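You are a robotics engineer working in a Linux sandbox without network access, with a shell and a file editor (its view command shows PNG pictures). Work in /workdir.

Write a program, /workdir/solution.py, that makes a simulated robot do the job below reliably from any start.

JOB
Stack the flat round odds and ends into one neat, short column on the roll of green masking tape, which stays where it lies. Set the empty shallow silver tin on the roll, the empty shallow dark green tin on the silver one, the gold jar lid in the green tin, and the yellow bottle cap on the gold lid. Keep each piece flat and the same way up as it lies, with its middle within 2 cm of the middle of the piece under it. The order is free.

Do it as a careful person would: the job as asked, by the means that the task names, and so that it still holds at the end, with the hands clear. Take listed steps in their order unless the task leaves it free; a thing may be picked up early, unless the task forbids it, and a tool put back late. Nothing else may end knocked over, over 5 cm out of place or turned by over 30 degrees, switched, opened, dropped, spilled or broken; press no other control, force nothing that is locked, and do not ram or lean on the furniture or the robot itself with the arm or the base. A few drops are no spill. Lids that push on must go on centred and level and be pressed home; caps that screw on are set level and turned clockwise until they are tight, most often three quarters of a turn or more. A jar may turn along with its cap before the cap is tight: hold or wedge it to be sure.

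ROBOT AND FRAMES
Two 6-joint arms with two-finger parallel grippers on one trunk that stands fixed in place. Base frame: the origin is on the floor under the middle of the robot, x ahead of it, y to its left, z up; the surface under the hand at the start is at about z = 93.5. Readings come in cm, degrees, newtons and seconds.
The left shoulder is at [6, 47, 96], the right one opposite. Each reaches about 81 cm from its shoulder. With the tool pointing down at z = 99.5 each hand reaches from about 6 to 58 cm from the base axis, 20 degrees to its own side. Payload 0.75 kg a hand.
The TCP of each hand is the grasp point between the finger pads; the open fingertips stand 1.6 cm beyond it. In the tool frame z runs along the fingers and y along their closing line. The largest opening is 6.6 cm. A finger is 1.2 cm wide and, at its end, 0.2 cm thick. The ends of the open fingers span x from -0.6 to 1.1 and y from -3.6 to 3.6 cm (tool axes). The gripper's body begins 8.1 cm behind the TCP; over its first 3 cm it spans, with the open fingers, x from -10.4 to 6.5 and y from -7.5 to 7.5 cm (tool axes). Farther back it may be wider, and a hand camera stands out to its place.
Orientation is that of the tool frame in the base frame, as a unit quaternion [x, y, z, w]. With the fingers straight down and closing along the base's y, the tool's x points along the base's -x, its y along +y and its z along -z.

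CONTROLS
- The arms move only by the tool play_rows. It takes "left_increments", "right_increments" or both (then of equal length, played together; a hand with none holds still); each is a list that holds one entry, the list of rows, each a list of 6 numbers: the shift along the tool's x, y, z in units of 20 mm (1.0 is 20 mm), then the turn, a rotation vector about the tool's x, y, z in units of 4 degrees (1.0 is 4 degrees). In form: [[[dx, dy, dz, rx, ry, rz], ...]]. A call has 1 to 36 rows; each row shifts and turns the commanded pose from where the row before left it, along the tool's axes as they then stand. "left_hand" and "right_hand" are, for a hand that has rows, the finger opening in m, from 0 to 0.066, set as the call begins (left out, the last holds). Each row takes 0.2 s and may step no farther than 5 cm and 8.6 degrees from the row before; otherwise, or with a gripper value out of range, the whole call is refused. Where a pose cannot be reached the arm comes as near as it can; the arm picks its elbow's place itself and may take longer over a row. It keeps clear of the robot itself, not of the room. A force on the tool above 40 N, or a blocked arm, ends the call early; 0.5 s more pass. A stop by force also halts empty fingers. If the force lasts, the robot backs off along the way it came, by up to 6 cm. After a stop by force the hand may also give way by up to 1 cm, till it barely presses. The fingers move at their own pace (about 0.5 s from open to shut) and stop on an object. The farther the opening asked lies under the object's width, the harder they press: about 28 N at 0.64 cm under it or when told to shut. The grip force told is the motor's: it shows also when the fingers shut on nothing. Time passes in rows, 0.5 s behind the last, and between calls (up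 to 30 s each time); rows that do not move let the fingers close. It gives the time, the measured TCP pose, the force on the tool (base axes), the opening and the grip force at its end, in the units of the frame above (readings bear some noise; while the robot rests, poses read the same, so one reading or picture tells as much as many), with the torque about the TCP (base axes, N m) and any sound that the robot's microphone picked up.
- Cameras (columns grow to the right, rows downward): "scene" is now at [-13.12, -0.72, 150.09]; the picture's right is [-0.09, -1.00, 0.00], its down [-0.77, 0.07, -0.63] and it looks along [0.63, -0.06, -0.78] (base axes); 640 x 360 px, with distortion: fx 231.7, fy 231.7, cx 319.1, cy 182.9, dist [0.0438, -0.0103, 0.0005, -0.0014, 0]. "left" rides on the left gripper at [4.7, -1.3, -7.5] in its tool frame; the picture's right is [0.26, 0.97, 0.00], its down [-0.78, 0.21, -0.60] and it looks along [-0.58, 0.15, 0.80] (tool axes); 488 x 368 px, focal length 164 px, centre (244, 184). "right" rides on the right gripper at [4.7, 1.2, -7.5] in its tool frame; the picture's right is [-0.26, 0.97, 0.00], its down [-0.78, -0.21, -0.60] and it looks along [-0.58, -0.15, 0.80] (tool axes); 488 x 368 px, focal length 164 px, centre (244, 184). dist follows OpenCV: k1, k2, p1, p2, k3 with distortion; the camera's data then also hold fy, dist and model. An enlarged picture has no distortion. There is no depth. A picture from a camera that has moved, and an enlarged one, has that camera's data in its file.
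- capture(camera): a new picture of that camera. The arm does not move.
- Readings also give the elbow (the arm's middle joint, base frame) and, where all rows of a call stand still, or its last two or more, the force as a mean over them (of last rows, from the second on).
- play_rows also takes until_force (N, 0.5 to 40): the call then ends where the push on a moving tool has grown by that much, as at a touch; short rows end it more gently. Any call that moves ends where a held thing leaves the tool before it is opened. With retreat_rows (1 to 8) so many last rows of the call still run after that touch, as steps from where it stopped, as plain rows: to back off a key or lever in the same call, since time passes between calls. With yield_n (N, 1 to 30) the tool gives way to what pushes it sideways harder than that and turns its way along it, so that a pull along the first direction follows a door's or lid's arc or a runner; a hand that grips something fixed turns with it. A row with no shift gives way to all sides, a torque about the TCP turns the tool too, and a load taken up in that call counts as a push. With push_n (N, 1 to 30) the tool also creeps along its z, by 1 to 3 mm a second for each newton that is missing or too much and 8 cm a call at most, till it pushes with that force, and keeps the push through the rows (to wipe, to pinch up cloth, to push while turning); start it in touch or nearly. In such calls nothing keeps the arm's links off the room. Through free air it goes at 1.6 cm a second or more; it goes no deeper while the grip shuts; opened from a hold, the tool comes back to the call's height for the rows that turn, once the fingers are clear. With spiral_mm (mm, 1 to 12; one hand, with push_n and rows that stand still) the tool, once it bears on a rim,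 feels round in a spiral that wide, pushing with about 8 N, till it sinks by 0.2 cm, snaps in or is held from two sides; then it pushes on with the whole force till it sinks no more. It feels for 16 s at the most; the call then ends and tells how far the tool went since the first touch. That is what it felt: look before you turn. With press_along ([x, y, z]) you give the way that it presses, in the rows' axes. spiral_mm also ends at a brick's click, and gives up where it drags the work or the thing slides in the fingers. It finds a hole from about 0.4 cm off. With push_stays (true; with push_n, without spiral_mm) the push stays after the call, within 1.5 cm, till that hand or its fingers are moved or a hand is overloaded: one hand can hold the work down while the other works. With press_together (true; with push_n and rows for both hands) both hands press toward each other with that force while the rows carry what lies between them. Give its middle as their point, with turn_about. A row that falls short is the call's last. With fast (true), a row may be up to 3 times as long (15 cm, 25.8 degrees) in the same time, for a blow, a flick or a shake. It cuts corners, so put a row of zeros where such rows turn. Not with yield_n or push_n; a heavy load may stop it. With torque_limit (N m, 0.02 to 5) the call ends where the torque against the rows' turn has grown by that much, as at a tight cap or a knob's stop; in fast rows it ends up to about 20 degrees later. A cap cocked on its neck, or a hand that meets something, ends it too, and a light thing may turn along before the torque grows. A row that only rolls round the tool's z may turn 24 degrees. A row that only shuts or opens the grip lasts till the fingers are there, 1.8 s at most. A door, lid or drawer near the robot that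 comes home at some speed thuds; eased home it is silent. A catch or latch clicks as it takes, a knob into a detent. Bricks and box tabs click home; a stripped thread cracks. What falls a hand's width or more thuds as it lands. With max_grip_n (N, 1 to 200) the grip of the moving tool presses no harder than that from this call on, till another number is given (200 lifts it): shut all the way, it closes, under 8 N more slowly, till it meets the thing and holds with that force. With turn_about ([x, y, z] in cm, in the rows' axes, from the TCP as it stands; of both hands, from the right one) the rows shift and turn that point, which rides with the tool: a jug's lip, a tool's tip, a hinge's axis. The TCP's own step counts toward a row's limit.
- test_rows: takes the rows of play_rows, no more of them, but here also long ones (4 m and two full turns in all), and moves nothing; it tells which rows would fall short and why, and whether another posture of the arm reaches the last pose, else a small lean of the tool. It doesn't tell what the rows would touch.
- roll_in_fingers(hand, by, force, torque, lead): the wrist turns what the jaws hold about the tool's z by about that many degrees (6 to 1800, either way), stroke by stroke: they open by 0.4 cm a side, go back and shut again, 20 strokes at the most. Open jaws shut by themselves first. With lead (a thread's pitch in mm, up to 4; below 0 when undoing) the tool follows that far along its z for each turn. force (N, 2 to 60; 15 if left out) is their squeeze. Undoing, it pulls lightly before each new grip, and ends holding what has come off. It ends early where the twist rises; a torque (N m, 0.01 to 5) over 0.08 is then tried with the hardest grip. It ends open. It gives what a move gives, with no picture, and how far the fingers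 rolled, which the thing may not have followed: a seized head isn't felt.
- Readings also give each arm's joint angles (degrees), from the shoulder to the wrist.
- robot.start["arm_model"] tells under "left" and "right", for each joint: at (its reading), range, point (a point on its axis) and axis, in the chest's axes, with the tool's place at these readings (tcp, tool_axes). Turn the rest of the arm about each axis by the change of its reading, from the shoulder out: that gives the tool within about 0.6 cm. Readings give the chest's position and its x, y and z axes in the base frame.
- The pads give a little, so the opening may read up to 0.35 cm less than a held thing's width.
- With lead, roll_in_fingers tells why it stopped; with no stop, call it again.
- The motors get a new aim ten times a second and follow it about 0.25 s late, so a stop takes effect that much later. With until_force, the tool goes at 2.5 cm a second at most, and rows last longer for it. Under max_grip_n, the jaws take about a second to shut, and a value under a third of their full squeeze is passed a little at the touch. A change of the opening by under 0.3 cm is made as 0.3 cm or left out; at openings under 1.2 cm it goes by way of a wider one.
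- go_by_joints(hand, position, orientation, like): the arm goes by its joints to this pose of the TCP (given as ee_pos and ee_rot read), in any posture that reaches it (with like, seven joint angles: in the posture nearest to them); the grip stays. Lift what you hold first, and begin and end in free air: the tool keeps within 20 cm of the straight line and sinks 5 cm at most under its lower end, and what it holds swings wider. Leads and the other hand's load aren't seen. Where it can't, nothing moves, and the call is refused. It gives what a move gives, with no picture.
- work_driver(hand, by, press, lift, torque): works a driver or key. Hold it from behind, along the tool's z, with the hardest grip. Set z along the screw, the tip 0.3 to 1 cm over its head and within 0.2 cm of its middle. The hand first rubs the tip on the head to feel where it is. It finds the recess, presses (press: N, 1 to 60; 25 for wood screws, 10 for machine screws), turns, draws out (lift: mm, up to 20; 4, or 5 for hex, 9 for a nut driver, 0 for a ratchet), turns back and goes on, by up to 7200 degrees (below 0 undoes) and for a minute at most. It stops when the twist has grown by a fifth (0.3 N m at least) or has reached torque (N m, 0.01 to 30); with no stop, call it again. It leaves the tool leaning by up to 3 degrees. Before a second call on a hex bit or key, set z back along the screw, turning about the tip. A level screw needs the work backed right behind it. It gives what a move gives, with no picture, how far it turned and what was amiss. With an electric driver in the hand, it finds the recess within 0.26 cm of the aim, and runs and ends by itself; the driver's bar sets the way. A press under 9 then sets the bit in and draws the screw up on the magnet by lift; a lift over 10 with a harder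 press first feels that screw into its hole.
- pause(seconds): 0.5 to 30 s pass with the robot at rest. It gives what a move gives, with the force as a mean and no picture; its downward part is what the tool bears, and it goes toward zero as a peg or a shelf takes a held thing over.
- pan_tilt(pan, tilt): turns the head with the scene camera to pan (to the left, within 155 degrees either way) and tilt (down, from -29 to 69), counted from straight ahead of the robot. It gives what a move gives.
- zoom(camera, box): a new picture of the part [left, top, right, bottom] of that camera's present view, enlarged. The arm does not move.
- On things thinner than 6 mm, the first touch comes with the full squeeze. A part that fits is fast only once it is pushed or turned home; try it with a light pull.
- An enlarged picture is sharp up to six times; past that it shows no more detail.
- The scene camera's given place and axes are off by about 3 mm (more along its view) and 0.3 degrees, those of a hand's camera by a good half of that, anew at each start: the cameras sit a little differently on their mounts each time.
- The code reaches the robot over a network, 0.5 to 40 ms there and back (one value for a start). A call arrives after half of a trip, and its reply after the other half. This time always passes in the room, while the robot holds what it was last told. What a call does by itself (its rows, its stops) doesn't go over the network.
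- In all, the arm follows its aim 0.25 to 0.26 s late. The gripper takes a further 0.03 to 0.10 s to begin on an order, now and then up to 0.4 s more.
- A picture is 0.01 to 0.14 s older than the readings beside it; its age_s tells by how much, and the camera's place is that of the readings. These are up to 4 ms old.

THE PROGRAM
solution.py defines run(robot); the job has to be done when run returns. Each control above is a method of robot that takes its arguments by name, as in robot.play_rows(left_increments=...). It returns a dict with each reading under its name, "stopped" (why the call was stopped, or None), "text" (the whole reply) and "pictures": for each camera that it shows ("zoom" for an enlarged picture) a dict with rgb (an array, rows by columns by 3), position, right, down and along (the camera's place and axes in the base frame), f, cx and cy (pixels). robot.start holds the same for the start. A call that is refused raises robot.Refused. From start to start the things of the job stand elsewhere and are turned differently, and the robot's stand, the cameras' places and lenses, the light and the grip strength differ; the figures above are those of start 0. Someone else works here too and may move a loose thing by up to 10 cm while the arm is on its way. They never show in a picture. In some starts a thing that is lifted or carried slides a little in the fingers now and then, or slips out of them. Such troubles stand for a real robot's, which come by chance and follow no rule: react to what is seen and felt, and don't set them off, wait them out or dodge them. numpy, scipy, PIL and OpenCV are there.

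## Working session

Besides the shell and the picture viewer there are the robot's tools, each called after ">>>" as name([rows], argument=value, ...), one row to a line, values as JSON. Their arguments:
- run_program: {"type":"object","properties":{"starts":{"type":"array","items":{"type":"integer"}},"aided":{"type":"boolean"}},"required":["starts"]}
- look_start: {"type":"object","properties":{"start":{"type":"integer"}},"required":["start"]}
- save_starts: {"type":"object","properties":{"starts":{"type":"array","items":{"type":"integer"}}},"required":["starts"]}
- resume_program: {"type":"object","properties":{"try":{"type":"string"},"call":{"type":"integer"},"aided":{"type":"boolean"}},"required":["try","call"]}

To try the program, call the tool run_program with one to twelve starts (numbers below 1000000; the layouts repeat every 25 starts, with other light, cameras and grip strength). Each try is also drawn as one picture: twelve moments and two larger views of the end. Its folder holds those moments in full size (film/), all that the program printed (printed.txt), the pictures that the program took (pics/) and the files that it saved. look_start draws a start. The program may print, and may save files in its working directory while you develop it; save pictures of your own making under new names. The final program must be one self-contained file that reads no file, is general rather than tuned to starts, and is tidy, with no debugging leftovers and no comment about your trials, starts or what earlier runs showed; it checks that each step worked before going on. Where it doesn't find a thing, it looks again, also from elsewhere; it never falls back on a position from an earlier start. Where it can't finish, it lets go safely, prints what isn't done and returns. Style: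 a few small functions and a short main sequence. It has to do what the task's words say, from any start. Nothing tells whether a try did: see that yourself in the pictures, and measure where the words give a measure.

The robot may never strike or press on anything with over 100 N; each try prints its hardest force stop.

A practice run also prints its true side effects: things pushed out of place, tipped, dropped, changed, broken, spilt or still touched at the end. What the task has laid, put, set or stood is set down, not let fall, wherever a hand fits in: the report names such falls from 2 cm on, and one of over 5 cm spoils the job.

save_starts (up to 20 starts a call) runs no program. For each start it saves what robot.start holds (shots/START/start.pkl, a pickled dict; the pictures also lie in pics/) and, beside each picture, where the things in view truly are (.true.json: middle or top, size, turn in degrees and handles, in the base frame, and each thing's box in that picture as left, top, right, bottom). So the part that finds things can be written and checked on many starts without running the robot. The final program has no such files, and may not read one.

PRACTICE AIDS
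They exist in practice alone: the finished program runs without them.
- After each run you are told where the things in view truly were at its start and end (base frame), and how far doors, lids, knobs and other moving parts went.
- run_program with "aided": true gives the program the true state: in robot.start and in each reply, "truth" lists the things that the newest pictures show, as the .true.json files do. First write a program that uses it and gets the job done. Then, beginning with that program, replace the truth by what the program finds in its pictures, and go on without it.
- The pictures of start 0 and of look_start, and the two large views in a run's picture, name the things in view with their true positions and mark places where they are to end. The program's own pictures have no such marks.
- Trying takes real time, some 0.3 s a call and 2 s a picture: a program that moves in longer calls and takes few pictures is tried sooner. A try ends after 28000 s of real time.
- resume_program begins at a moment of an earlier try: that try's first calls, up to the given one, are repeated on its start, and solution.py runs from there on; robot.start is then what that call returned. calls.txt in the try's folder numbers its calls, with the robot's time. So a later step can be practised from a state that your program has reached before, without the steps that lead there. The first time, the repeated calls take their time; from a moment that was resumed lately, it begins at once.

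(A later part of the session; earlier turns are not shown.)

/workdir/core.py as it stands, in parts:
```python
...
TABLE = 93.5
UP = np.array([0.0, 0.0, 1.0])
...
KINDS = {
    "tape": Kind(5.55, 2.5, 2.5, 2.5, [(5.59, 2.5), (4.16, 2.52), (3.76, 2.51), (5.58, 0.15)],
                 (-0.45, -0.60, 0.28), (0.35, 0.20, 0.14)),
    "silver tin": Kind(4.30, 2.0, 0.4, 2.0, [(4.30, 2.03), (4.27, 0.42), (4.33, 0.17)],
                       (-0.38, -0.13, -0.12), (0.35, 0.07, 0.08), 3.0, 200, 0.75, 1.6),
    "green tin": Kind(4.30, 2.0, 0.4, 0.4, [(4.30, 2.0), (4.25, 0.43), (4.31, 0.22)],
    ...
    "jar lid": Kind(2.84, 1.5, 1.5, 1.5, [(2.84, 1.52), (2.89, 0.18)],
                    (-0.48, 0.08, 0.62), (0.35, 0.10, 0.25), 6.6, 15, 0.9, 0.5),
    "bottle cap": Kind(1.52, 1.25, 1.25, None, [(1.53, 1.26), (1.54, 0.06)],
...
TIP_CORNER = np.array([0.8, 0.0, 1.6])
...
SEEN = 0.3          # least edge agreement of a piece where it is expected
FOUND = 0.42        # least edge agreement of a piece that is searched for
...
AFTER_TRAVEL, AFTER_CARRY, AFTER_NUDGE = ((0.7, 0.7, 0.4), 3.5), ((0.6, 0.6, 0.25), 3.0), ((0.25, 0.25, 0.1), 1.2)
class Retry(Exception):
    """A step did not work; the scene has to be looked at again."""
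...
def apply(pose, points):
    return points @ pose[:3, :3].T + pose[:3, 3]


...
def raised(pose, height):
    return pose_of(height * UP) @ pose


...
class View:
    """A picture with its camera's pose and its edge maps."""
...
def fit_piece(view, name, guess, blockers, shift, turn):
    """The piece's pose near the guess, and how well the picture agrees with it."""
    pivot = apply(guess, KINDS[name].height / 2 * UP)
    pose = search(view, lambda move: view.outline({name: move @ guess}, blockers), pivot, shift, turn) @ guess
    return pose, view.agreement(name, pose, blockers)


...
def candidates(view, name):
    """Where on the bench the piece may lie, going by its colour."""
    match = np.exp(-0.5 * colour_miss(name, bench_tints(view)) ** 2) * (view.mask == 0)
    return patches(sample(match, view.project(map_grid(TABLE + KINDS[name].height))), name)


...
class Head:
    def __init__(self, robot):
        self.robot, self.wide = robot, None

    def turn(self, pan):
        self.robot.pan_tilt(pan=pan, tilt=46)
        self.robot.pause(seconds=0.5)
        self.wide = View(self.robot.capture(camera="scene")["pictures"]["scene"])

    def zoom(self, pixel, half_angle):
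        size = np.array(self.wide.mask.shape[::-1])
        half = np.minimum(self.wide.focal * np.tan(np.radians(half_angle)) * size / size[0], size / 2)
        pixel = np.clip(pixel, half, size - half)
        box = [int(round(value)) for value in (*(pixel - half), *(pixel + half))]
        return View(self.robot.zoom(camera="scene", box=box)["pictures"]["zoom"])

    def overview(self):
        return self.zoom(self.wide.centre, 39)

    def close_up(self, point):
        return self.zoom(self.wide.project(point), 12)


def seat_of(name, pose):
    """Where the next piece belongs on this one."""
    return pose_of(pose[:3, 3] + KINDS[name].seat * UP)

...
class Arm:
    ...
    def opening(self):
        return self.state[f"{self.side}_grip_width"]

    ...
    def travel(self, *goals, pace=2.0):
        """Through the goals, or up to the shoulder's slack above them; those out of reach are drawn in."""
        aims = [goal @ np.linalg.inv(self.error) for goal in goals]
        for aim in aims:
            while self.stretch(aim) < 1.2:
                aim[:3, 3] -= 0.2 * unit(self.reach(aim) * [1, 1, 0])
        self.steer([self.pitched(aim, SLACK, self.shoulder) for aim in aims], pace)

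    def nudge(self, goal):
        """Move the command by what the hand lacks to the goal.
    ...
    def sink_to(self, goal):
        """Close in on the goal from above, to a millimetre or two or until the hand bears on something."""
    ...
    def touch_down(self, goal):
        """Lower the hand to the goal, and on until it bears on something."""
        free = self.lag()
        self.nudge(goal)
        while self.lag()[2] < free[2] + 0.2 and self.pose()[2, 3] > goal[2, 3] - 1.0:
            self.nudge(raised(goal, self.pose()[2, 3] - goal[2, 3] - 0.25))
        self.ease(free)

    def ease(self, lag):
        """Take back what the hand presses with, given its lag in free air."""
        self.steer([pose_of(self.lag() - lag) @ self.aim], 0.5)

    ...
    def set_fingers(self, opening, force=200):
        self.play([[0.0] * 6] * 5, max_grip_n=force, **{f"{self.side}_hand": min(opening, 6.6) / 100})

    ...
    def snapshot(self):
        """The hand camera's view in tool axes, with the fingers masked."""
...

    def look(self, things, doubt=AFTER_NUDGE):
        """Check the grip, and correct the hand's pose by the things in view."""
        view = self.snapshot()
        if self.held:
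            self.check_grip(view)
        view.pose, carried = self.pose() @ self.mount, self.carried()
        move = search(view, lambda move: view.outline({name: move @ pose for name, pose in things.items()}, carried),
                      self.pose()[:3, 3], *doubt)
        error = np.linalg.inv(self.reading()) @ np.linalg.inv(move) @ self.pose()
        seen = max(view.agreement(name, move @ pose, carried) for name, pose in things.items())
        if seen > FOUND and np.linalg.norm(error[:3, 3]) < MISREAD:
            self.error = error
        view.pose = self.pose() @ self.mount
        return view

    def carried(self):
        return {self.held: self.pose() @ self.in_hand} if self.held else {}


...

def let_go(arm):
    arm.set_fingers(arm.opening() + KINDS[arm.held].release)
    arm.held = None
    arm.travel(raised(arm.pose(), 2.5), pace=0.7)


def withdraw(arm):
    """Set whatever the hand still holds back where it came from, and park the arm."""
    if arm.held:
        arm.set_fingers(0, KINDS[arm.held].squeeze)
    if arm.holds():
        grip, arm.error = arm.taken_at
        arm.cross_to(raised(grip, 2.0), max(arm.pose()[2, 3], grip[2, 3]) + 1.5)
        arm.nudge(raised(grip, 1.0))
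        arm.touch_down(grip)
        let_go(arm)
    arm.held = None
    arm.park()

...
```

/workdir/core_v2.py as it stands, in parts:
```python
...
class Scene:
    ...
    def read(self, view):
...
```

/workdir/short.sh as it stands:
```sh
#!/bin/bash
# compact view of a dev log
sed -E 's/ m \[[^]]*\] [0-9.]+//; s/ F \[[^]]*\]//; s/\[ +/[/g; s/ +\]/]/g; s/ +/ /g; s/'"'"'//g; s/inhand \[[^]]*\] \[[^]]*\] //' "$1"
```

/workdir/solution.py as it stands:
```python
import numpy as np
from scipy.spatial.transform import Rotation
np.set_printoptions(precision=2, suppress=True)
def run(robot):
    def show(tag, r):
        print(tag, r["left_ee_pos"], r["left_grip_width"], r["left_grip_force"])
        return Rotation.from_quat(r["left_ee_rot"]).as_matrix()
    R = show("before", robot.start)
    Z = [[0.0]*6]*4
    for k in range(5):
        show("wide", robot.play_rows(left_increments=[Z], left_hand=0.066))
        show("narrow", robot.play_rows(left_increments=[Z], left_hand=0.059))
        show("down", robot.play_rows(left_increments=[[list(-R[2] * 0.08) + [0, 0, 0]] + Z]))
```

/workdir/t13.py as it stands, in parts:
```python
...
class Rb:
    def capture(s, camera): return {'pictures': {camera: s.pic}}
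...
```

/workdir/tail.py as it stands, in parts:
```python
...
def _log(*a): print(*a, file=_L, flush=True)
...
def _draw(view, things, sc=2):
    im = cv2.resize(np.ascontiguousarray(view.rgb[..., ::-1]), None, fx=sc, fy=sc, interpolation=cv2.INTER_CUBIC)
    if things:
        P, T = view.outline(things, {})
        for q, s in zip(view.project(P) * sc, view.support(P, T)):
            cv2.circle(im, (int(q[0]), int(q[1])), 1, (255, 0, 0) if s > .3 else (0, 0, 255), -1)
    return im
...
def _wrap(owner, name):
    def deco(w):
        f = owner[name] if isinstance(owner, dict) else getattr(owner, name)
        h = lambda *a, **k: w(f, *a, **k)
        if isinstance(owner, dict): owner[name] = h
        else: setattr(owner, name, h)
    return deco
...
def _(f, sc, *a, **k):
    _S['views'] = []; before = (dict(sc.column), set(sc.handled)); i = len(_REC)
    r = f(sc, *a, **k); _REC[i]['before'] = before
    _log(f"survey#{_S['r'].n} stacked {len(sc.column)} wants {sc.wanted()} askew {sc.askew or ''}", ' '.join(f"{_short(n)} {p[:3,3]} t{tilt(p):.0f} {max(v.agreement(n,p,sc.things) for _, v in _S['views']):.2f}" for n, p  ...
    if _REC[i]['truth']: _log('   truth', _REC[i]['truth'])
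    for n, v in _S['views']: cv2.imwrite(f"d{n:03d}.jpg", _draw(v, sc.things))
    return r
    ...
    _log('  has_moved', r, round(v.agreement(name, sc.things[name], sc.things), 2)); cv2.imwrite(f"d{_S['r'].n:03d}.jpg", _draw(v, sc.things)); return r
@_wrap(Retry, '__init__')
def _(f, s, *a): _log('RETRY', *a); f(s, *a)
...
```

>>> resume_program(try="021_start7338", call=105, aided=true)

```text
start 7338: the program ran to its end; ended at 177 s after 15 calls; force stops 0; side effects: glue jar/cap is still touched; pin tin is still touched; picture: runs/026_start7338/film.png
truly, at the start (base frame, cm): tin of key leads middle [38.9, 27.2, 94.5], turned 31.0 degrees; masking tape middle [42.0, 0.0, 94.7], turned -90.0 degrees; green tin middle [33.7, -21.6, 94.5], turned 69.0 degrees; lid middle [33.0, 8.0, 94.2], turned -90.0 degrees; lid middle [33.0, -8.0, 94.1], turned -90.0 degrees; loose bare key middle [50.5, -17.3, 97.3], turned -90.0 degrees; loose bare key middle [53.8, -17.3, 97.3], turned -90.0 degrees; key cradle middle [53.8, -18.5, 95.1], turned -90.0 degrees; loose bare key middle [57.1, -17.3, 97.3], turned -90.0 degrees; kitchen scale tare button middle [53.4, 22.5, 95.4], slid to -0.0 (shut 0.0, open 0.2); mixing cup middle [57.0, 11.0, 97.8], turned -90.0 degrees; glue pot switch middle [61.4, -6.7, 98.2], turned to -14.0 degrees (shut -14.0, open 14.0); kitchen scale middle [62.0, 28.0, 94.4], turned -90.0 degrees; electric glue pot middle [70.7, -5.0, 99.7], turned -90.0 degrees
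truly, at the end (base frame, cm): tin of key leads middle [41.9, 0.0, 97.0], turned 10.0 degrees; masking tape middle [42.0, 0.0, 94.7], turned -90.0 degrees; green tin middle [42.2, 0.0, 99.0], turned 90.0 degrees; lid middle [42.2, 0.0, 99.1], turned -85.0 degrees; lid middle [33.0, -8.0, 94.1], turned -90.0 degrees; mixing cup middle [57.0, 11.0, 97.8], turned -90.0 degrees; loose bare key middle [50.5, -17.3, 97.3], turned -90.0 degrees; glue pot switch middle [61.4, -6.7, 98.2], turned to -14.0 degrees (shut -14.0, open 14.0); loose bare key middle [53.8, -17.3, 97.3], turned -90.0 degrees; key cradle middle [53.8, -18.5, 95.1], turned -90.0 degrees; loose bare key middle [57.1, -17.3, 97.3], turned -90.0 degrees; kitchen scale tare button middle [53.4, 22.5, 95.4], slid to -0.0 (shut 0.0, open 0.2); electric glue pot middle [70.7, -5.0, 99.7], turned -90.0 degrees; jar of glue pearls middle [68.4, 12.5, 98.9], turned 18.0 degrees; glue pot liner middle [72.5, -5.0, 105.6], turned -90.0 degrees; kitchen scale middle [62.0, 28.0, 94.4], turned -90.0 degrees
truly, parts that move: kitchen scale tare button slides from 0 (shut) to 2 (open) mm: -0 at the start, -0 to -0 on the way, -0 at the end; glue pot switch turns from -14 (shut) to 14 (open) degrees: -14 at the start, -14 to -14 on the way, -14 at the end
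before [42.04, 0.51, 101.15] 5.68 12.7
wide [42.09, 0.54, 101.12] 6.49 0.1
narrow [42.11, 0.54, 101.02] 5.75 0.1
down [42.11, 0.52, 101.01] 5.75 0.7
wide [42.13, 0.5, 101.0] 6.33 0.1
narrow [42.13, 0.47, 100.87] 5.75 0.1
down [42.12, 0.44, 100.62] 5.75 0.1
wide [42.09, 0.47, 100.63] 5.87 0.0
narrow [42.09, 0.47, 100.64] 5.89 0.0
down [42.09, 0.46, 100.64] 5.89 0.1
wide [42.1, 0.43, 100.67] 5.93 0.0
narrow [42.12, 0.45, 100.66] 5.66 23.6
down [42.12, 0.44, 100.65] 5.66 23.9
wide [42.13, 0.44, 100.67] 5.96 0.2
narrow [42.13, 0.44, 100.65] 5.73 2.0
down [42.14, 0.43, 100.58] 5.73 2.3
```

```bash
cd /workdir && python3 - <<'E'
s=open('core.py').read()
def rep(a,b):
    global s
    assert s.count(a)==1,a
    s=s.replace(a,b)
rep("(0.35, 0.10, 0.25), 6.6, 15, 0.9, 0.5),","(0.35, 0.10, 0.25), 6.6, 15, 1.0, 0.35),")
rep('''        self.robot, self.wide = robot, None

    def turn(self, pan):
        self.robot.pan_tilt(pan=pan, tilt=46)
        self.robot.pause(seconds=0.5)
        self.wide = View(self.robot.capture(camera="scene")["pictures"]["scene"])
''','''        self.robot, self.wide = robot, None
        self.rise = None        # how much higher the camera sits than it is said to

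    def turn(self, pan):
        self.robot.pan_tilt(pan=pan, tilt=46)
        self.robot.pause(seconds=0.5)
        self.wide = self.view_of(self.robot.capture(camera="scene")["pictures"]["scene"])
        if self.rise is None:
            self.calibrate()

    def view_of(self, picture):
        view = View(picture)
        view.pose = raised(view.pose, self.rise or 0.0)
        return view

    def calibrate(self):
        """Find the camera's height from how large the tape looks."""
        for guess in candidates(self.overview(), "tape"):
            pose, agreement = fit_piece(self.close_up(guess[:3, 3]), "tape", guess, {}, 0.9, 0)
            if agreement > FOUND:
                self.rise = TABLE - pose[2, 3]
                self.wide.pose = raised(self.wide.pose, self.rise)
                return
''')
rep('''        return View(self.robot.zoom(camera="scene", box=box)["pictures"]["zoom"])''',
    '''        return self.view_of(self.robot.zoom(camera="scene", box=box)["pictures"]["zoom"])''')
rep('''        """Lower the hand to the goal, and on until it bears on something."""''',
    '''        """Lower the hand to the goal and on until it bears on something, then keep it from sagging."""''')
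rep("        self.ease(free)\n","        self.ease(free - 0.25 * UP)\n")
rep('''    def look(self, things, doubt=AFTER_NUDGE):''','''    def comes_along(self, place):
        """Whether the piece that was let go at this place has risen with the fingers."""
        view = self.snapshot()
        along, behind = (fit_piece(view, self.held, pose, {}, 0.3, 3)[1]
                         for pose in (self.in_hand, np.linalg.inv(self.pose()) @ place))
        return along > max(behind, SEEN)

    def look(self, things, doubt=AFTER_NUDGE):''')
rep('''def let_go(arm):
    arm.set_fingers(arm.opening() + KINDS[arm.held].release)
    arm.held = None
    arm.travel(raised(arm.pose(), 2.5), pace=0.7)
''','''def let_go(arm):
    """Part the fingers and lift them off the piece.

    Their backs can wedge in a tin's rim and lift it. Then the tin is lowered to just over its seat
    and freed by shutting the fingers, which part again from there.
    """
    kind, grip, place = KINDS[arm.held], arm.pose(), arm.carried()[arm.held]
    for height in (0.35, 0.7):
        arm.set_fingers(arm.opening() + kind.release)
        arm.travel(raised(arm.pose(), 2.5), pace=0.7)
        if not arm.comes_along(place):
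            arm.held = None
            return
        arm.sink_to(raised(grip, 1.2))
        arm.sink_to(raised(grip, height))
        arm.set_fingers(0, kind.squeeze)
    raise Retry(f"the {arm.held} does not come off the fingers")
''')
open('core.py','w').write(s)
t=open('tail.py').read()
t=t.replace("@_wrap(Retry, '__init__')",'''@_wrap(Arm, 'comes_along')
def _(f, arm, place):
    got = []; old = globals()['fit_piece']
    def spy(*a): r = old(*a); got.append((a[0], r)); return r
    globals()['fit_piece'] = spy
    try: r = f(arm, place)
    finally: globals()['fit_piece'] = old
    _log(f"  ALONG#{_S['r'].n} {arm.held} {r} along {got[0][1][1]:.2f} behind {got[1][1][1]:.2f}", {k: v for k, v in _S['r'].truth.items() if v[0][2] > 96})
    cv2.imwrite(f"d{_S['r'].n:03d}.jpg", _draw(got[0][0], {arm.held: got[0][1][0]})); return r
@_wrap(Head, 'calibrate')
def _(f, head):
    f(head); _log('RISE', head.rise)
@_wrap(Retry, '__init__')''')
t=t.replace("r = f(sc, *a, **k); _REC[i]['before'] = before","r = f(sc, *a, **k); _REC[i]['before'] = before")
open('tail.py','w').write(t)
open('wedge.py','w').write('''
_W = {}
@_wrap(globals(), 'let_go')
def _(f, arm):
    if arm.held == 'jar lid' and not _W:
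        _W['done'] = 1; old = arm.set_fingers
        def once(opening, force=200):
            arm.set_fingers = old; _log('FAULT wedge'); old(5.9); arm.nudge(raised(arm.pose(), -0.35)); old(6.6)
        arm.set_fingers = once
    return f(arm)
''')
E
cat core.py tail.py wedge.py > solution.py; python3 -c "import ast;ast.parse(open('solution.py').read())"
```

```text
(no output)
```

>>> run_program(starts=[7338,7546,9], aided=true)

```text
start 7338: the program ran to its end; ended at 197 s after 154 calls; force stops 0; side effects: none; picture: runs/027_start7338/film.png
truly, at the start (base frame, cm): tin of key leads middle [38.9, 27.2, 94.5], turned 31.0 degrees; masking tape middle [42.0, 0.0, 94.7], turned -90.0 degrees; green tin middle [33.7, -21.6, 94.5], turned 69.0 degrees; lid middle [33.0, 8.0, 94.2], turned -90.0 degrees; lid middle [33.0, -8.0, 94.1], turned -90.0 degrees; loose bare key middle [50.5, -17.3, 97.3], turned -90.0 degrees; loose bare key middle [53.8, -17.3, 97.3], turned -90.0 degrees; key cradle middle [53.8, -18.5, 95.1], turned -90.0 degrees; loose bare key middle [57.1, -17.3, 97.3], turned -90.0 degrees; kitchen scale tare button middle [53.4, 22.5, 95.4], slid to -0.0 (shut 0.0, open 0.2); mixing cup middle [57.0, 11.0, 97.8], turned -90.0 degrees; glue pot switch middle [61.4, -6.7, 98.2], turned to -14.0 degrees (shut -14.0, open 14.0); kitchen scale middle [62.0, 28.0, 94.4], turned -90.0 degrees; electric glue pot middle [70.7, -5.0, 99.7], turned -90.0 degrees
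truly, at the end (base frame, cm): tin of key leads middle [42.2, 0.0, 97.0], turned 9.0 degrees; masking tape middle [42.0, 0.0, 94.7], turned -90.0 degrees; green tin middle [41.7, 0.0, 99.0], turned 77.0 degrees; lid middle [41.5, 0.0, 99.1], turned -87.0 degrees; lid middle [41.7, -0.2, 100.5], turned -93.0 degrees; polishing rag middle [36.2, 54.5, 93.8], its own corners [[25.1, 63.2, 93.8], [27.8, 43.5, 94.1], [47.3, 46.1, 93.9], [45.0, 65.4, 93.8]], 100% lying open; sanding block middle [55.0, 48.0, 95.0], turned -10.0 degrees; white keytop middle [60.0, -50.0, 95.6], turned -90.0 degrees; white keytop middle [60.0, -53.5, 95.6], turned -90.0 degrees; white keytop middle [60.0, -57.0, 95.6], turned -90.0 degrees; white keytop middle [60.0, -60.5, 95.6], turned -90.0 degrees; white keytop middle [60.0, -64.0, 95.6], turned -90.0 degrees; white keytop middle [60.0, -67.5, 95.6], turned -90.0 degrees; loose bare key middle [50.5, -17.3, 97.3], turned -90.0 degrees; keytop rack middle [59.7, -64.0, 95.0], turned -90.0 degrees; white keytop middle [60.0, -71.0, 95.6], turned -90.0 degrees
truly, parts that move: kitchen scale tare button slides from 0 (shut) to 2 (open) mm: -0 at the start, -0 to -0 on the way, -0 at the end; glue pot switch turns from -14 (shut) to 14 (open) degrees: -14 at the start, -14 to -14 on the way, -14 at the end
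The column is complete.

start 7546: the program ran to its end; ended at 205 s after 157 calls; force stops 0; side effects: none; picture: runs/027_start7546/film.png
truly, at the start (base frame, cm): tin of key leads middle [44.7, 28.7, 94.5], turned 127.0 degrees; masking tape middle [47.0, 5.0, 94.7], turned -90.0 degrees; green tin middle [44.3, -13.6, 94.5], turned 81.0 degrees; lid middle [38.0, 13.0, 94.2], turned -90.0 degrees; lid middle [38.0, -3.0, 94.1], turned -90.0 degrees; kitchen scale tare button middle [58.4, 27.5, 95.4], slid to -0.0 (shut 0.0, open 0.2); loose bare key middle [55.5, -12.3, 97.3], turned -90.0 degrees; mixing cup middle [62.0, 16.0, 97.8], turned -90.0 degrees; loose bare key middle [58.8, -12.3, 97.3], turned -90.0 degrees; key cradle middle [58.8, -13.5, 95.1], turned -90.0 degrees; kitchen scale middle [67.0, 33.0, 94.4], turned -90.0 degrees; loose bare key middle [62.1, -12.3, 97.3], turned -90.0 degrees; polishing rag middle [41.2, 59.5, 93.8], its own corners [[30.1, 68.2, 93.8], [32.8, 48.5, 94.1], [52.3, 51.1, 93.9], [49.9, 70.5, 93.8]], 100% lying open; jar of glue pearls middle [72.0, 17.8, 98.9], turned -103.0 degrees; sanding block middle [60.0, 53.0, 95.0], turned -10.0 degrees; glue pot switch middle [66.4, -1.7, 98.2], turned to -14.0 degrees (shut -14.0, open 14.0)
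truly, at the end (base frame, cm): tin of key leads middle [47.1, 4.9, 97.0], turned 109.0 degrees; masking tape middle [47.0, 5.0, 94.7], turned -90.0 degrees; green tin middle [47.2, 5.0, 99.0], turned 89.0 degrees; lid middle [47.1, 5.0, 99.1], turned -88.0 degrees; lid middle [47.1, 4.8, 100.5], turned -90.0 degrees; polishing rag middle [41.2, 59.5, 93.8], its own corners [[30.1, 68.2, 93.8], [32.8, 48.5, 94.1], [52.3, 51.1, 93.9], [49.9, 70.5, 93.8]], 100% lying open; sanding block middle [60.0, 53.0, 95.0], turned -10.0 degrees; white keytop middle [65.0, -48.5, 95.6], turned -90.0 degrees; white keytop middle [65.0, -45.0, 95.6], turned -90.0 degrees; white keytop middle [65.0, -52.0, 95.6], turned -90.0 degrees; white keytop middle [65.0, -55.5, 95.6], turned -90.0 degrees; white keytop middle [65.0, -59.0, 95.6], turned -90.0 degrees; white keytop middle [65.0, -62.5, 95.6], turned -90.0 degrees; keytop rack middle [64.7, -59.0, 95.0], turned -90.0 degrees; white keytop middle [65.0, -66.0, 95.6], turned -90.0 degrees
truly, parts that move: kitchen scale tare button slides from 0 (shut) to 2 (open) mm: -0 at the start, -0 to -0 on the way, -0 at the end; glue pot switch turns from -14 (shut) to 14 (open) degrees: -14 at the start, -14 to -14 on the way, -14 at the end
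The column is complete.

start 9: the program ran to its end; ended at 221 s after 168 calls; force stops 0; side effects: none; picture: runs/027_start9/film.png
truly, at the start (base frame, cm): tin of key leads middle [51.5, 21.6, 94.5], turned 25.0 degrees; masking tape middle [52.0, 0.0, 94.7], turned -90.0 degrees; green tin middle [43.0, -27.4, 94.5], turned 2.0 degrees; lid middle [43.0, 8.0, 94.2], turned -90.0 degrees; lid middle [43.0, -8.0, 94.1], turned -90.0 degrees; polishing rag middle [46.2, 54.5, 93.8], its own corners [[35.1, 63.2, 93.8], [37.8, 43.5, 94.1], [57.3, 46.1, 93.9], [54.9, 65.5, 93.8]], 100% lying open; loose bare key middle [60.5, -17.3, 97.3], turned -90.0 degrees; loose bare key middle [63.8, -17.3, 97.3], turned -90.0 degrees; key cradle middle [63.8, -18.5, 95.1], turned -90.0 degrees; loose bare key middle [67.1, -17.3, 97.3], turned -90.0 degrees; sanding block middle [65.0, 48.0, 95.0], turned -10.0 degrees; glue pot switch middle [71.4, -6.7, 98.2], turned to -14.0 degrees (shut -14.0, open 14.0); safety goggles middle [75.6, 91.0, 99.7], turned -70.0 degrees
truly, at the end (base frame, cm): tin of key leads middle [51.8, 0.0, 97.0], turned 12.0 degrees; masking tape middle [52.0, 0.0, 94.7], turned -90.0 degrees; green tin middle [52.0, 0.2, 99.0], turned 3.0 degrees; lid middle [52.0, 0.0, 99.1], turned -74.0 degrees; lid middle [52.2, 0.0, 100.5], turned -110.0 degrees; polishing rag middle [46.2, 54.5, 93.8], its own corners [[35.1, 63.2, 93.8], [37.8, 43.5, 94.1], [57.3, 46.1, 93.9], [54.9, 65.5, 93.8]], 100% lying open; sanding block middle [65.0, 48.0, 95.0], turned -10.0 degrees; white keytop middle [70.0, -50.0, 95.6], turned -90.0 degrees; white keytop middle [70.0, -53.5, 95.6], turned -90.0 degrees; white keytop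 middle [70.0, -57.0, 95.6], turned -90.0 degrees
truly, parts that move: glue pot switch turns from -14 (shut) to 14 (open) degrees: -14 at the start, -14 to -14 on the way, -14 at the end; kitchen scale tare button slides from 0 (shut) to 2 (open) mm: -0 at the start, -0 to -0 on the way, -0 at the end
Looking again: the silver tin is not where it was
The column is complete.
```

```bash
cd /workdir && for d in runs/027_*; do echo == $d; ./short.sh $d/dev.txt | grep -E "RISE|ALONG|RETRY|SOUND|STOP" | sed -E 's/\{.*//' | cut -c1-200; ./short.sh $d/dev.txt | awk '/FAULT/,/survey/' | grep -v colour | cut -c1-210; done
```

```text
== runs/027_start7338
RISE -0.04866264029338652
 ALONG#36 silver tin False along 0.30 behind 0.59 
 ALONG#72 green tin False along 0.42 behind 0.59 
 ALONG#111 jar lid False along 0.41 behind 0.82 
 ALONG#147 bottle cap False along 0.37 behind 0.63 
FAULT wedge
 fingers#107 [5.9] -> 5.91 0.1 moved [-0.02 0.01 -0.02]
 nudge#108 [0. 0. -0.35] -> err [-0.04 -0.05 0.33] [-0.11 0.03 -0.07] lag [-0.02 0.09 -0.82]
 fingers#109 [6.6] -> 6.6 0.0 moved [-0.02 -0.03 -0.02]
 travel#110 goal [41.31 -0.28 103.62] err [-0.14 0.25 0.56] lag [0.22 -0.21 -3.03] stretch 3.2
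 ALONG#111 jar lid False along 0.41 behind 0.82 {silver: ([42.2, 0.0, 97.0], 0), green: ([42.0, -0.2, 99.0], 0), lid: ([41.9, -0.2, 99.1], 0)}
 travel#112 goal [41.17 -0.03 106.5] err [-0.26 0.34 1.68] lag [0.21 -0.26 -1.88] stretch 2.2
 hollow jar lid 0.04
survey#118 stacked 4 wants bottle cap askew tape [41.55 -0.14 93.5] t0 0.73 silver [41.67 -0.1 96.] t0 0.59 green [41.56 -0.33 98.] t0 0.59 lid [41.49 -0.35 98.4] t1 0.76 cap [32.59 -8.12 93.5] t0 0.79
== runs/027_start7546
RISE -1.271732971486358
 ALONG#37 silver tin False along 0.43 behind 0.60 
 ALONG#72 green tin False along 0.41 behind 0.76 
 ALONG#112 jar lid False along 0.42 behind 0.82 
 ALONG#150 bottle cap False along 0.37 behind 0.68 
FAULT wedge
 fingers#108 [5.9] -> 5.9 0.1 moved [-0.04 0.09 0.01]
 nudge#109 [0. 0. -0.35] -> err [0.1 -0.13 0.25] [-0.29 -0.39 -0.03] lag [0.01 0.07 -0.71]
 fingers#110 [6.6] -> 6.6 0.1 moved [-0.02 0.02 0.22]
 travel#111 goal [46.77 5.04 103.78] err [-0.25 0.17 0.66] lag [0.17 -0.25 -2.9] stretch 3.2
 ALONG#112 jar lid False along 0.42 behind 0.82 {silver: ([47.1, 4.9, 97.0], 0), green: ([47.3, 5.0, 99.0], 0), lid: ([47.1, 5.0, 99.1], 0)}
 travel#113 goal [46.52 5.21 106.5] err [-0.25 0.28 0.98] lag [0.29 -0.26 -2.55] stretch 2.3
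 hollow jar lid 0.02
survey#119 stacked 4 wants bottle cap askew tape [46.8 4.93 93.5] t0 0.73 silver [46.78 4.8 96.] t0 0.63 green [47.03 4.89 98.] t0 0.63 lid [46.91 4.93 98.4] t1 0.82 cap [37.81 -3.07 93.5] t0 0.76
== runs/027_start9
RISE 0.08266166721928414
RETRY the silver tin is not where it was
 ALONG#49 silver tin False along 0.43 behind 0.63 
 ALONG#85 green tin False along 0.17 behind 0.77 
 ALONG#125 jar lid False along 0.32 behind 0.81 
 ALONG#161 bottle cap False along 0.22 behind 0.71 
FAULT wedge
 fingers#121 [5.9] -> 5.91 0.0 moved [-0.04 -0.04 -0.]
 nudge#122 [0. 0. -0.35] -> err [0.07 -0.08 0.38] [-0.1 -0.19 0.03] lag [0.07 -0.09 -0.89]
 fingers#123 [6.6] -> 6.6 0.1 moved [-0.03 -0.02 -0.04]
 travel#124 goal [50.86 -0.41 103.61] err [-0.23 0.21 0.24] lag [0.17 -0.22 -3.74] stretch 3.8
 ALONG#125 jar lid False along 0.32 behind 0.81 {silver: ([51.9, 0.1, 97.0], 0), green: ([51.9, 0.2, 99.0], 0), lid: ([52.0, 0.1, 99.1], 0)}
 travel#126 goal [50.63 -0.2 106.5] err [-0.22 0.18 0.27] lag [0.3 -0.37 -3.69] stretch 2.8
 hollow jar lid 0.064
survey#132 stacked 4 wants bottle cap askew tape [51.45 -0.91 93.5] t0 0.74 silver [51.23 -0.77 96.] t0 0.63 green [51.39 -0.72 98.] t0 0.63 lid [51.48 -0.82 98.4] t1 0.78 cap [42.53 -8.89 93.5] t0 0.78
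```

```bash
cd /workdir && cat > wedge.py <<'E'

_W = {}
@_wrap(globals(), 'let_go')
def _(f, arm):
    if arm.held == 'jar lid' and not _W:
        _W['done'] = 1
        place = arm.carried()[arm.held]; _log('FAULT wedge'); arm.set_fingers(6.05)
        tip = lambda: apply(arm.pose(), TIP_CORNER)[2] - place[2, 3]
        for _ in range(9):
            if tip() < 0.45: break
            arm.nudge(raised(arm.pose(), -0.25))
        _log('tip', tip()); arm.set_fingers(0, 15); arm.ease(-0.5 * UP)
        arm.in_hand = np.linalg.inv(arm.pose()) @ place
        old = arm.set_fingers
        def once(opening, force=200):
            arm.set_fingers = old; old(6.6)
        arm.set_fingers = once
        f(arm); raise SystemExit
    return f(arm)
_run2 = run
def run(robot):
    try: _run2(robot)
    except SystemExit: pass
E
cat core.py tail.py wedge.py > solution.py; grep -n "go_by" runs/027_start7338/calls.txt runs/027_start9/calls.txt
```

```text
runs/027_start7338/calls.txt:1:1 1.9 s go_by_joints
runs/027_start7338/calls.txt:2:2 3.8 s go_by_joints
runs/027_start7338/calls.txt:38:38 48.6 s go_by_joints
runs/027_start7338/calls.txt:74:74 95.4 s go_by_joints
runs/027_start7338/calls.txt:113:113 146.5 s go_by_joints
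runs/027_start7338/calls.txt:149:149 195.2 s go_by_joints
runs/027_start9/calls.txt:1:1 1.6 s go_by_joints
runs/027_start9/calls.txt:2:2 3.2 s go_by_joints
runs/027_start9/calls.txt:17:17 22.2 s go_by_joints
runs/027_start9/calls.txt:51:51 67.5 s go_by_joints
runs/027_start9/calls.txt:87:87 115.8 s go_by_joints
runs/027_start9/calls.txt:127:127 169.1 s go_by_joints
runs/027_start9/calls.txt:163:163 218.5 s go_by_joints
```

>>> run_program(starts=[7338,9], aided=true)

```text
start 7338: the program ran to its end; ended at 174 s after 128 calls; force stops 0; side effects: none; picture: runs/028_start7338/film.png
truly, at the start (base frame, cm): tin of key leads middle [38.9, 27.2, 94.5], turned 31.0 degrees; masking tape middle [42.0, 0.0, 94.7], turned -90.0 degrees; green tin middle [33.7, -21.6, 94.5], turned 69.0 degrees; lid middle [33.0, 8.0, 94.2], turned -90.0 degrees; lid middle [33.0, -8.0, 94.1], turned -90.0 degrees; loose bare key middle [50.5, -17.3, 97.3], turned -90.0 degrees; loose bare key middle [53.8, -17.3, 97.3], turned -90.0 degrees; key cradle middle [53.8, -18.5, 95.1], turned -90.0 degrees; loose bare key middle [57.1, -17.3, 97.3], turned -90.0 degrees; kitchen scale tare button middle [53.4, 22.5, 95.4], slid to -0.0 (shut 0.0, open 0.2); mixing cup middle [57.0, 11.0, 97.8], turned -90.0 degrees; glue pot switch middle [61.4, -6.7, 98.2], turned to -14.0 degrees (shut -14.0, open 14.0); kitchen scale middle [62.0, 28.0, 94.4], turned -90.0 degrees; electric glue pot middle [70.7, -5.0, 99.7], turned -90.0 degrees
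truly, at the end (base frame, cm): tin of key leads middle [41.5, -0.3, 97.0], turned 11.0 degrees; masking tape middle [42.0, 0.0, 94.7], turned -90.0 degrees; green tin middle [41.7, -0.1, 99.0], turned 88.0 degrees; lid middle [41.7, -0.2, 99.1], turned -86.0 degrees; lid middle [33.0, -8.0, 94.1], turned -90.0 degrees; mixing cup middle [57.0, 11.0, 97.8], turned -90.0 degrees; loose bare key middle [50.5, -17.3, 97.3], turned -90.0 degrees; glue pot switch middle [61.4, -6.7, 98.2], turned to -14.0 degrees (shut -14.0, open 14.0); loose bare key middle [53.8, -17.3, 97.3], turned -90.0 degrees; key cradle middle [53.8, -18.5, 95.1], turned -90.0 degrees; loose bare key middle [57.1, -17.3, 97.3], turned -90.0 degrees; kitchen scale tare button middle [53.4, 22.5, 95.4], slid to -0.0 (shut 0.0, open 0.2); electric glue pot middle [70.7, -5.0, 99.7], turned -90.0 degrees; jar of glue pearls middle [68.4, 12.5, 98.9], turned 18.0 degrees; glue pot liner middle [72.5, -5.0, 105.6], turned -90.0 degrees; white keytop middle [60.0, -50.0, 95.6], turned -90.0 degrees
truly, parts that move: kitchen scale tare button slides from 0 (shut) to 2 (open) mm: -0 at the start, -0 to -0 on the way, -0 at the end; glue pot switch turns from -14 (shut) to 14 (open) degrees: -14 at the start, -14 to -14 on the way, -14 at the end

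start 9: the program ran to its end; ended at 195 s after 142 calls; force stops 0; side effects: none; picture: runs/028_start9/film.png
truly, at the start (base frame, cm): tin of key leads middle [51.5, 21.6, 94.5], turned 25.0 degrees; masking tape middle [52.0, 0.0, 94.7], turned -90.0 degrees; green tin middle [43.0, -27.4, 94.5], turned 2.0 degrees; lid middle [43.0, 8.0, 94.2], turned -90.0 degrees; lid middle [43.0, -8.0, 94.1], turned -90.0 degrees; polishing rag middle [46.2, 54.5, 93.8], its own corners [[35.1, 63.2, 93.8], [37.8, 43.5, 94.1], [57.3, 46.1, 93.9], [54.9, 65.5, 93.8]], 100% lying open; loose bare key middle [60.5, -17.3, 97.3], turned -90.0 degrees; loose bare key middle [63.8, -17.3, 97.3], turned -90.0 degrees; key cradle middle [63.8, -18.5, 95.1], turned -90.0 degrees; loose bare key middle [67.1, -17.3, 97.3], turned -90.0 degrees; sanding block middle [65.0, 48.0, 95.0], turned -10.0 degrees; glue pot switch middle [71.4, -6.7, 98.2], turned to -14.0 degrees (shut -14.0, open 14.0); safety goggles middle [75.6, 91.0, 99.7], turned -70.0 degrees
truly, at the end (base frame, cm): tin of key leads middle [51.6, -0.1, 97.0], turned 1.0 degrees; masking tape middle [52.0, 0.0, 94.7], turned -90.0 degrees; green tin middle [51.9, 0.0, 99.0], turned 30.0 degrees; lid middle [51.9, 0.0, 99.1], turned -79.0 degrees; lid middle [43.0, -8.0, 94.1], turned -90.0 degrees; mixing cup middle [67.0, 11.0, 97.8], turned -90.0 degrees; loose bare key middle [60.5, -17.3, 97.3], turned -90.0 degrees; glue pot switch middle [71.4, -6.7, 98.2], turned to -14.0 degrees (shut -14.0, open 14.0); loose bare key middle [63.8, -17.3, 97.3], turned -90.0 degrees; key cradle middle [63.8, -18.5, 95.1], turned -90.0 degrees; loose bare key middle [67.1, -17.3, 97.3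], turned -90.0 degrees; electric glue pot middle [80.7, -5.0, 99.7], turned -90.0 degrees; glue pot liner middle [82.5, -5.0, 105.6], turned -90.0 degrees; kitchen scale middle [72.0, 28.0, 94.4], turned -90.0 degrees; brush jar middle [85.0, -18.5, 97.7], turned -90.0 degrees; glue brush middle [85.0, -20.7, 103.2], turned -90.0 degrees
truly, parts that move: glue pot switch turns from -14 (shut) to 14 (open) degrees: -14 at the start, -14 to -14 on the way, -14 at the end; kitchen scale tare button slides from 0 (shut) to 2 (open) mm: -0 at the start, -0 to -0 on the way, -0 at the end
Looking again: the green tin has been moved
```

```bash
cd /workdir && for d in runs/028_*; do echo == $d; ./short.sh $d/dev.txt | awk '/FAULT/,/Traceback/' | grep -v colour | cut -c1-190; done
```

```text
== runs/028_start7338
FAULT wedge
 fingers#110 [6.05] -> 6.1 0.1 moved [-0.07 -0.09 -0.14]
 nudge#111 [0. 0. -0.25] -> err [0.01 -0.04 0.23] [-0.15 -0.05 -0.01] lag [0.02 -0.03 -0.56]
 nudge#112 [0. 0. -0.25] -> err [-0.07 -0.09 0.16] [-0.16 0.29 -0.44] lag [-0.05 -0.12 -0.4]
 nudge#113 [0. 0. -0.25] -> err [0.03 -0.01 0.16] [-0. -0. -0.] lag [-0.02 -0.13 -0.24]
tip 0.40830307831440393
 fingers#114 [0 15] -> 5.7 12.9 moved [0.06 0.03 -0.06]
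 ease#115 moved [-0.03 0.01 0.02] lag [-0.03 0.01 -0.48]
 fingers#116 [6.6] -> 6.16 0.0 moved [0.02 0.02 -0.03]
 travel#117 goal [41.26 -0.36 103.17] err [-0.2 0.27 0.11] lag [0.14 -0.17 -3.48] stretch 3.4
 ALONG#118 jar lid True along 0.80 behind 0.23 {silver: ([41.6, -0.3, 97.0], 0), green: ([41.6, 0.1, 101.7], 2), lid: ([41.5, 0.0, 101.8], 2)}
 nudge#119 [0.18 -0.29 -1.38] -> err [-0.01 -0.11 0.53] [-0.43 -0.53 0.26] lag [0.13 -0.28 -2.95]
 nudge#120 [0.01 0.11 -0.53] -> err [-0.12 -0.09 0.47] [-0.39 -0.34 -0.14] lag [0.02 -0.37 -2.48]
 nudge#121 [0.12 0.09 -0.47] -> err [-0.07 0.09 0.34] [-0.06 -0.07 0.16] lag [-0.05 -0.28 -2.14]
 nudge#122 [0.07 -0.09 -0.34] -> err [0.01 0.14 0.36] [-0.06 -0.07 0.16] lag [-0.04 -0.14 -1.78]
 nudge#123 [-0.01 -0.14 -1.21] -> err [-0.02 0.01 0.19] [-0.2 -0.06 -0.38] lag [-0.06 -0.14 -1.59]
 nudge#124 [0.02 -0.01 -0.19] -> err [-0.02 0.01 -0.09] [-0.33 0.03 -0.15] lag [-0.08 -0.12 -1.68]
 fingers#125 [0 15] -> 5.68 11.9 moved [0.03 0.05 -0.03]
 fingers#126 [6.03] -> 5.98 0.0 moved [0.03 0.01 -0.02]
 travel#127 goal [41.28 -0.31 103.42] err [-0.22 0.26 0.13] lag [0.14 -0.19 -3.46] stretch 3.5
 ALONG#128 jar lid False along 0.46 behind 0.82 {silver: ([41.5, -0.3, 97.0], 0), green: ([41.7, -0.1, 99.0], 0), lid: ([41.7, -0.2, 99.1], 0)}
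Traceback (most recent call last):
== runs/028_start9
FAULT wedge
 fingers#118 [6.05] -> 6.07 0.0 moved [-0.02 -0.05 -0.08]
 nudge#119 [0. 0. -0.25] -> err [0. -0.02 0.24] [-0. -0. -0.] lag [0.08 0.14 -1.]
 nudge#120 [0. 0. -0.25] -> err [0.07 -0.08 0.19] [-0.34 -0.12 -0.01] lag [0.15 0.06 -0.81]
 nudge#121 [0. 0. -0.25] -> err [0.05 -0.06 0.12] [-0.41 -0.17 0.15] lag [0.2 -0. -0.69]
 nudge#122 [0. 0. -0.25] -> err [0.03 -0.04 0.21] [-0.52 0.01 -0.03] lag [0.23 -0.04 -0.48]
 nudge#123 [0. 0. -0.25] -> err [0.01 -0.01 0.24] [0.1 -0.05 0.04] lag [0.24 -0.05 -0.24]
 nudge#124 [0. 0. -0.25] -> err [-0. -0.03 0.25] [-0.16 -0.09 -0.07] lag [0.24 -0.08 0.01]
 nudge#125 [0. 0. -0.25] -> err [0.01 -0.01 0.25] [-0.2 -0.18 -0.06] lag [0.25 -0.09 0.26]
 nudge#126 [0. 0. -0.25] -> err [0.01 -0.02 0.23] [-0.18 -0.28 0.13] lag [0.26 -0.11 0.49]
 nudge#127 [0. 0. -0.25] -> err [0.02 -0.02 0.25] [-0.25 -0.04 -0.11] lag [0.28 -0.13 0.74]
tip 0.5287705015427662
 fingers#128 [0 15] -> 5.68 12.4 moved [-0.03 -0.03 -0.1]
 ease#129 moved [-0.07 0.13 0.] lag [-0.07 0.13 -0.5]
 fingers#130 [6.6] -> 6.1 0.1 moved [0.08 -0.03 0.09]
 travel#131 goal [51.24 -0.91 103.21] err [-0.25 0.07 0.44] lag [0.13 -0.35 -3.57] stretch 2.7
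 ALONG#132 jar lid True along 0.71 behind 0.11 {silver: ([51.6, -0.1, 97.0], 0), green: ([51.6, 0.0, 101.8], 1), lid: ([51.6, 0.0, 102.0], 1)}
 nudge#133 [0.17 -0.04 -1.83] -> err [-0.04 -0.05 0.21] [0.11 -0.2 -0.19] lag [0.09 -0.39 -3.37]
 nudge#134 [0.04 0.05 -0.21] -> err [0. 0.06 0.08] [-0.12 0.1 0.11] lag [0.09 -0.33 -3.29]
 nudge#135 [-0. -0.06 -0.93] -> err [-0.01 0.09 0.29] [-0.1 0.24 0.24] lag [0.08 -0.24 -3.]
 nudge#136 [0.01 -0.09 -0.29] -> err [0.05 0.06 0.19] [-0.22 0.14 0.07] lag [0.13 -0.18 -2.8]
 nudge#137 [-0.05 -0.06 -0.19] -> err [0.12 0.16 0.13] [0.16 -0.16 0.13] lag [0.25 -0.02 -2.67]
 nudge#138 [-0.12 -0.16 -0.13] -> err [0.07 0.06 -0.11] [0.1 -0.29 0.1] lag [0.32 0.03 -2.78]
 fingers#139 [0 15] -> 5.68 12.0 moved [-0.04 0.01 0.02]
 fingers#140 [6.03] -> 6.07 0.1 moved [-0.01 -0.03 0.03]
 travel#141 goal [51.18 -0.84 103.41] err [-0.21 0.25 0.34] lag [0.18 -0.17 -3.67] stretch 2.7
 ALONG#142 jar lid False along 0.22 behind 0.78 {silver: ([51.6, -0.1, 97.0], 0), green: ([51.9, 0.0, 99.0], 0), lid: ([51.9, 0.0, 99.1], 0)}
Traceback (most recent call last):
```

```bash
cd /workdir && sed -i 's/return along > max(behind, SEEN)/return along > max(behind, FOUND)/' core.py && cp core.py core_v6.py && cp core.py solution.py && diff core_v5.py solution.py; python3 -m pyflakes solution.py 2>&1 | head
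```

```text
30c30
<                     (-0.48, 0.08, 0.62), (0.35, 0.10, 0.25), 6.6, 15, 0.9, 0.5),
---
>                     (-0.48, 0.08, 0.62), (0.35, 0.10, 0.25), 6.6, 15, 1.0, 0.35),
395a396
>         self.rise = None        # how much higher the camera sits than it is said to
400c401,417
<         self.wide = View(self.robot.capture(camera="scene")["pictures"]["scene"])
---
>         self.wide = self.view_of(self.robot.capture(camera="scene")["pictures"]["scene"])
>         if self.rise is None:
>             self.calibrate()
> 
>     def view_of(self, picture):
>         view = View(picture)
>         view.pose = raised(view.pose, self.rise or 0.0)
>         return view
> 
>     def calibrate(self):
>         """Find the camera's height from how large the tape looks."""
>         for guess in candidates(self.overview(), "tape"):
>             pose, agreement = fit_piece(self.close_up(guess[:3, 3]), "tape", guess, {}, 0.9, 0)
>             if agreement > FOUND:
>                 self.rise = TABLE - pose[2, 3]
>                 self.wide.pose = raised(self.wide.pose, self.rise)
>                 return
407c424
<         return View(self.robot.zoom(camera="scene", box=box)["pictures"]["zoom"])
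---
>         return self.view_of(self.robot.zoom(camera="scene", box=box)["pictures"]["zoom"])
656c673
<         """Lower the hand to the goal, and on until it bears on something."""
---
>         """Lower the hand to the goal and on until it bears on something, then keep it from sagging."""
661c678
<         self.ease(free)
---
>         self.ease(free - 0.25 * UP)
726a744,750
>     def comes_along(self, place):
>         """Whether the piece that was let go at this place has risen with the fingers."""
>         view = self.snapshot()
>         along, behind = (fit_piece(view, self.held, pose, {}, 0.3, 3)[1]
>                          for pose in (self.in_hand, np.linalg.inv(self.pose()) @ place))
>         return along > max(behind, FOUND)
> 
900,902c924,939
<     arm.set_fingers(arm.opening() + KINDS[arm.held].release)
<     arm.held = None
<     arm.travel(raised(arm.pose(), 2.5), pace=0.7)
---
>     """Part the fingers and lift them off the piece.
> 
>     Their backs can wedge in a tin's rim and lift it. Then the tin is lowered to just over its seat
>     and freed by shutting the fingers, which part again from there.
>     """
>     kind, grip, place = KINDS[arm.held], arm.pose(), arm.carried()[arm.held]
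>     for height in (0.35, 0.7):
>         arm.set_fingers(arm.opening() + kind.release)
>         arm.travel(raised(arm.pose(), 2.5), pace=0.7)
>         if not arm.comes_along(place):
>             arm.held = None
>             return
>         arm.sink_to(raised(grip, 1.2))
>         arm.sink_to(raised(grip, height))
>         arm.set_fingers(0, kind.squeeze)
>     raise Retry(f"the {arm.held} does not come off the fingers")
python3.13: No module named pyflakes
```

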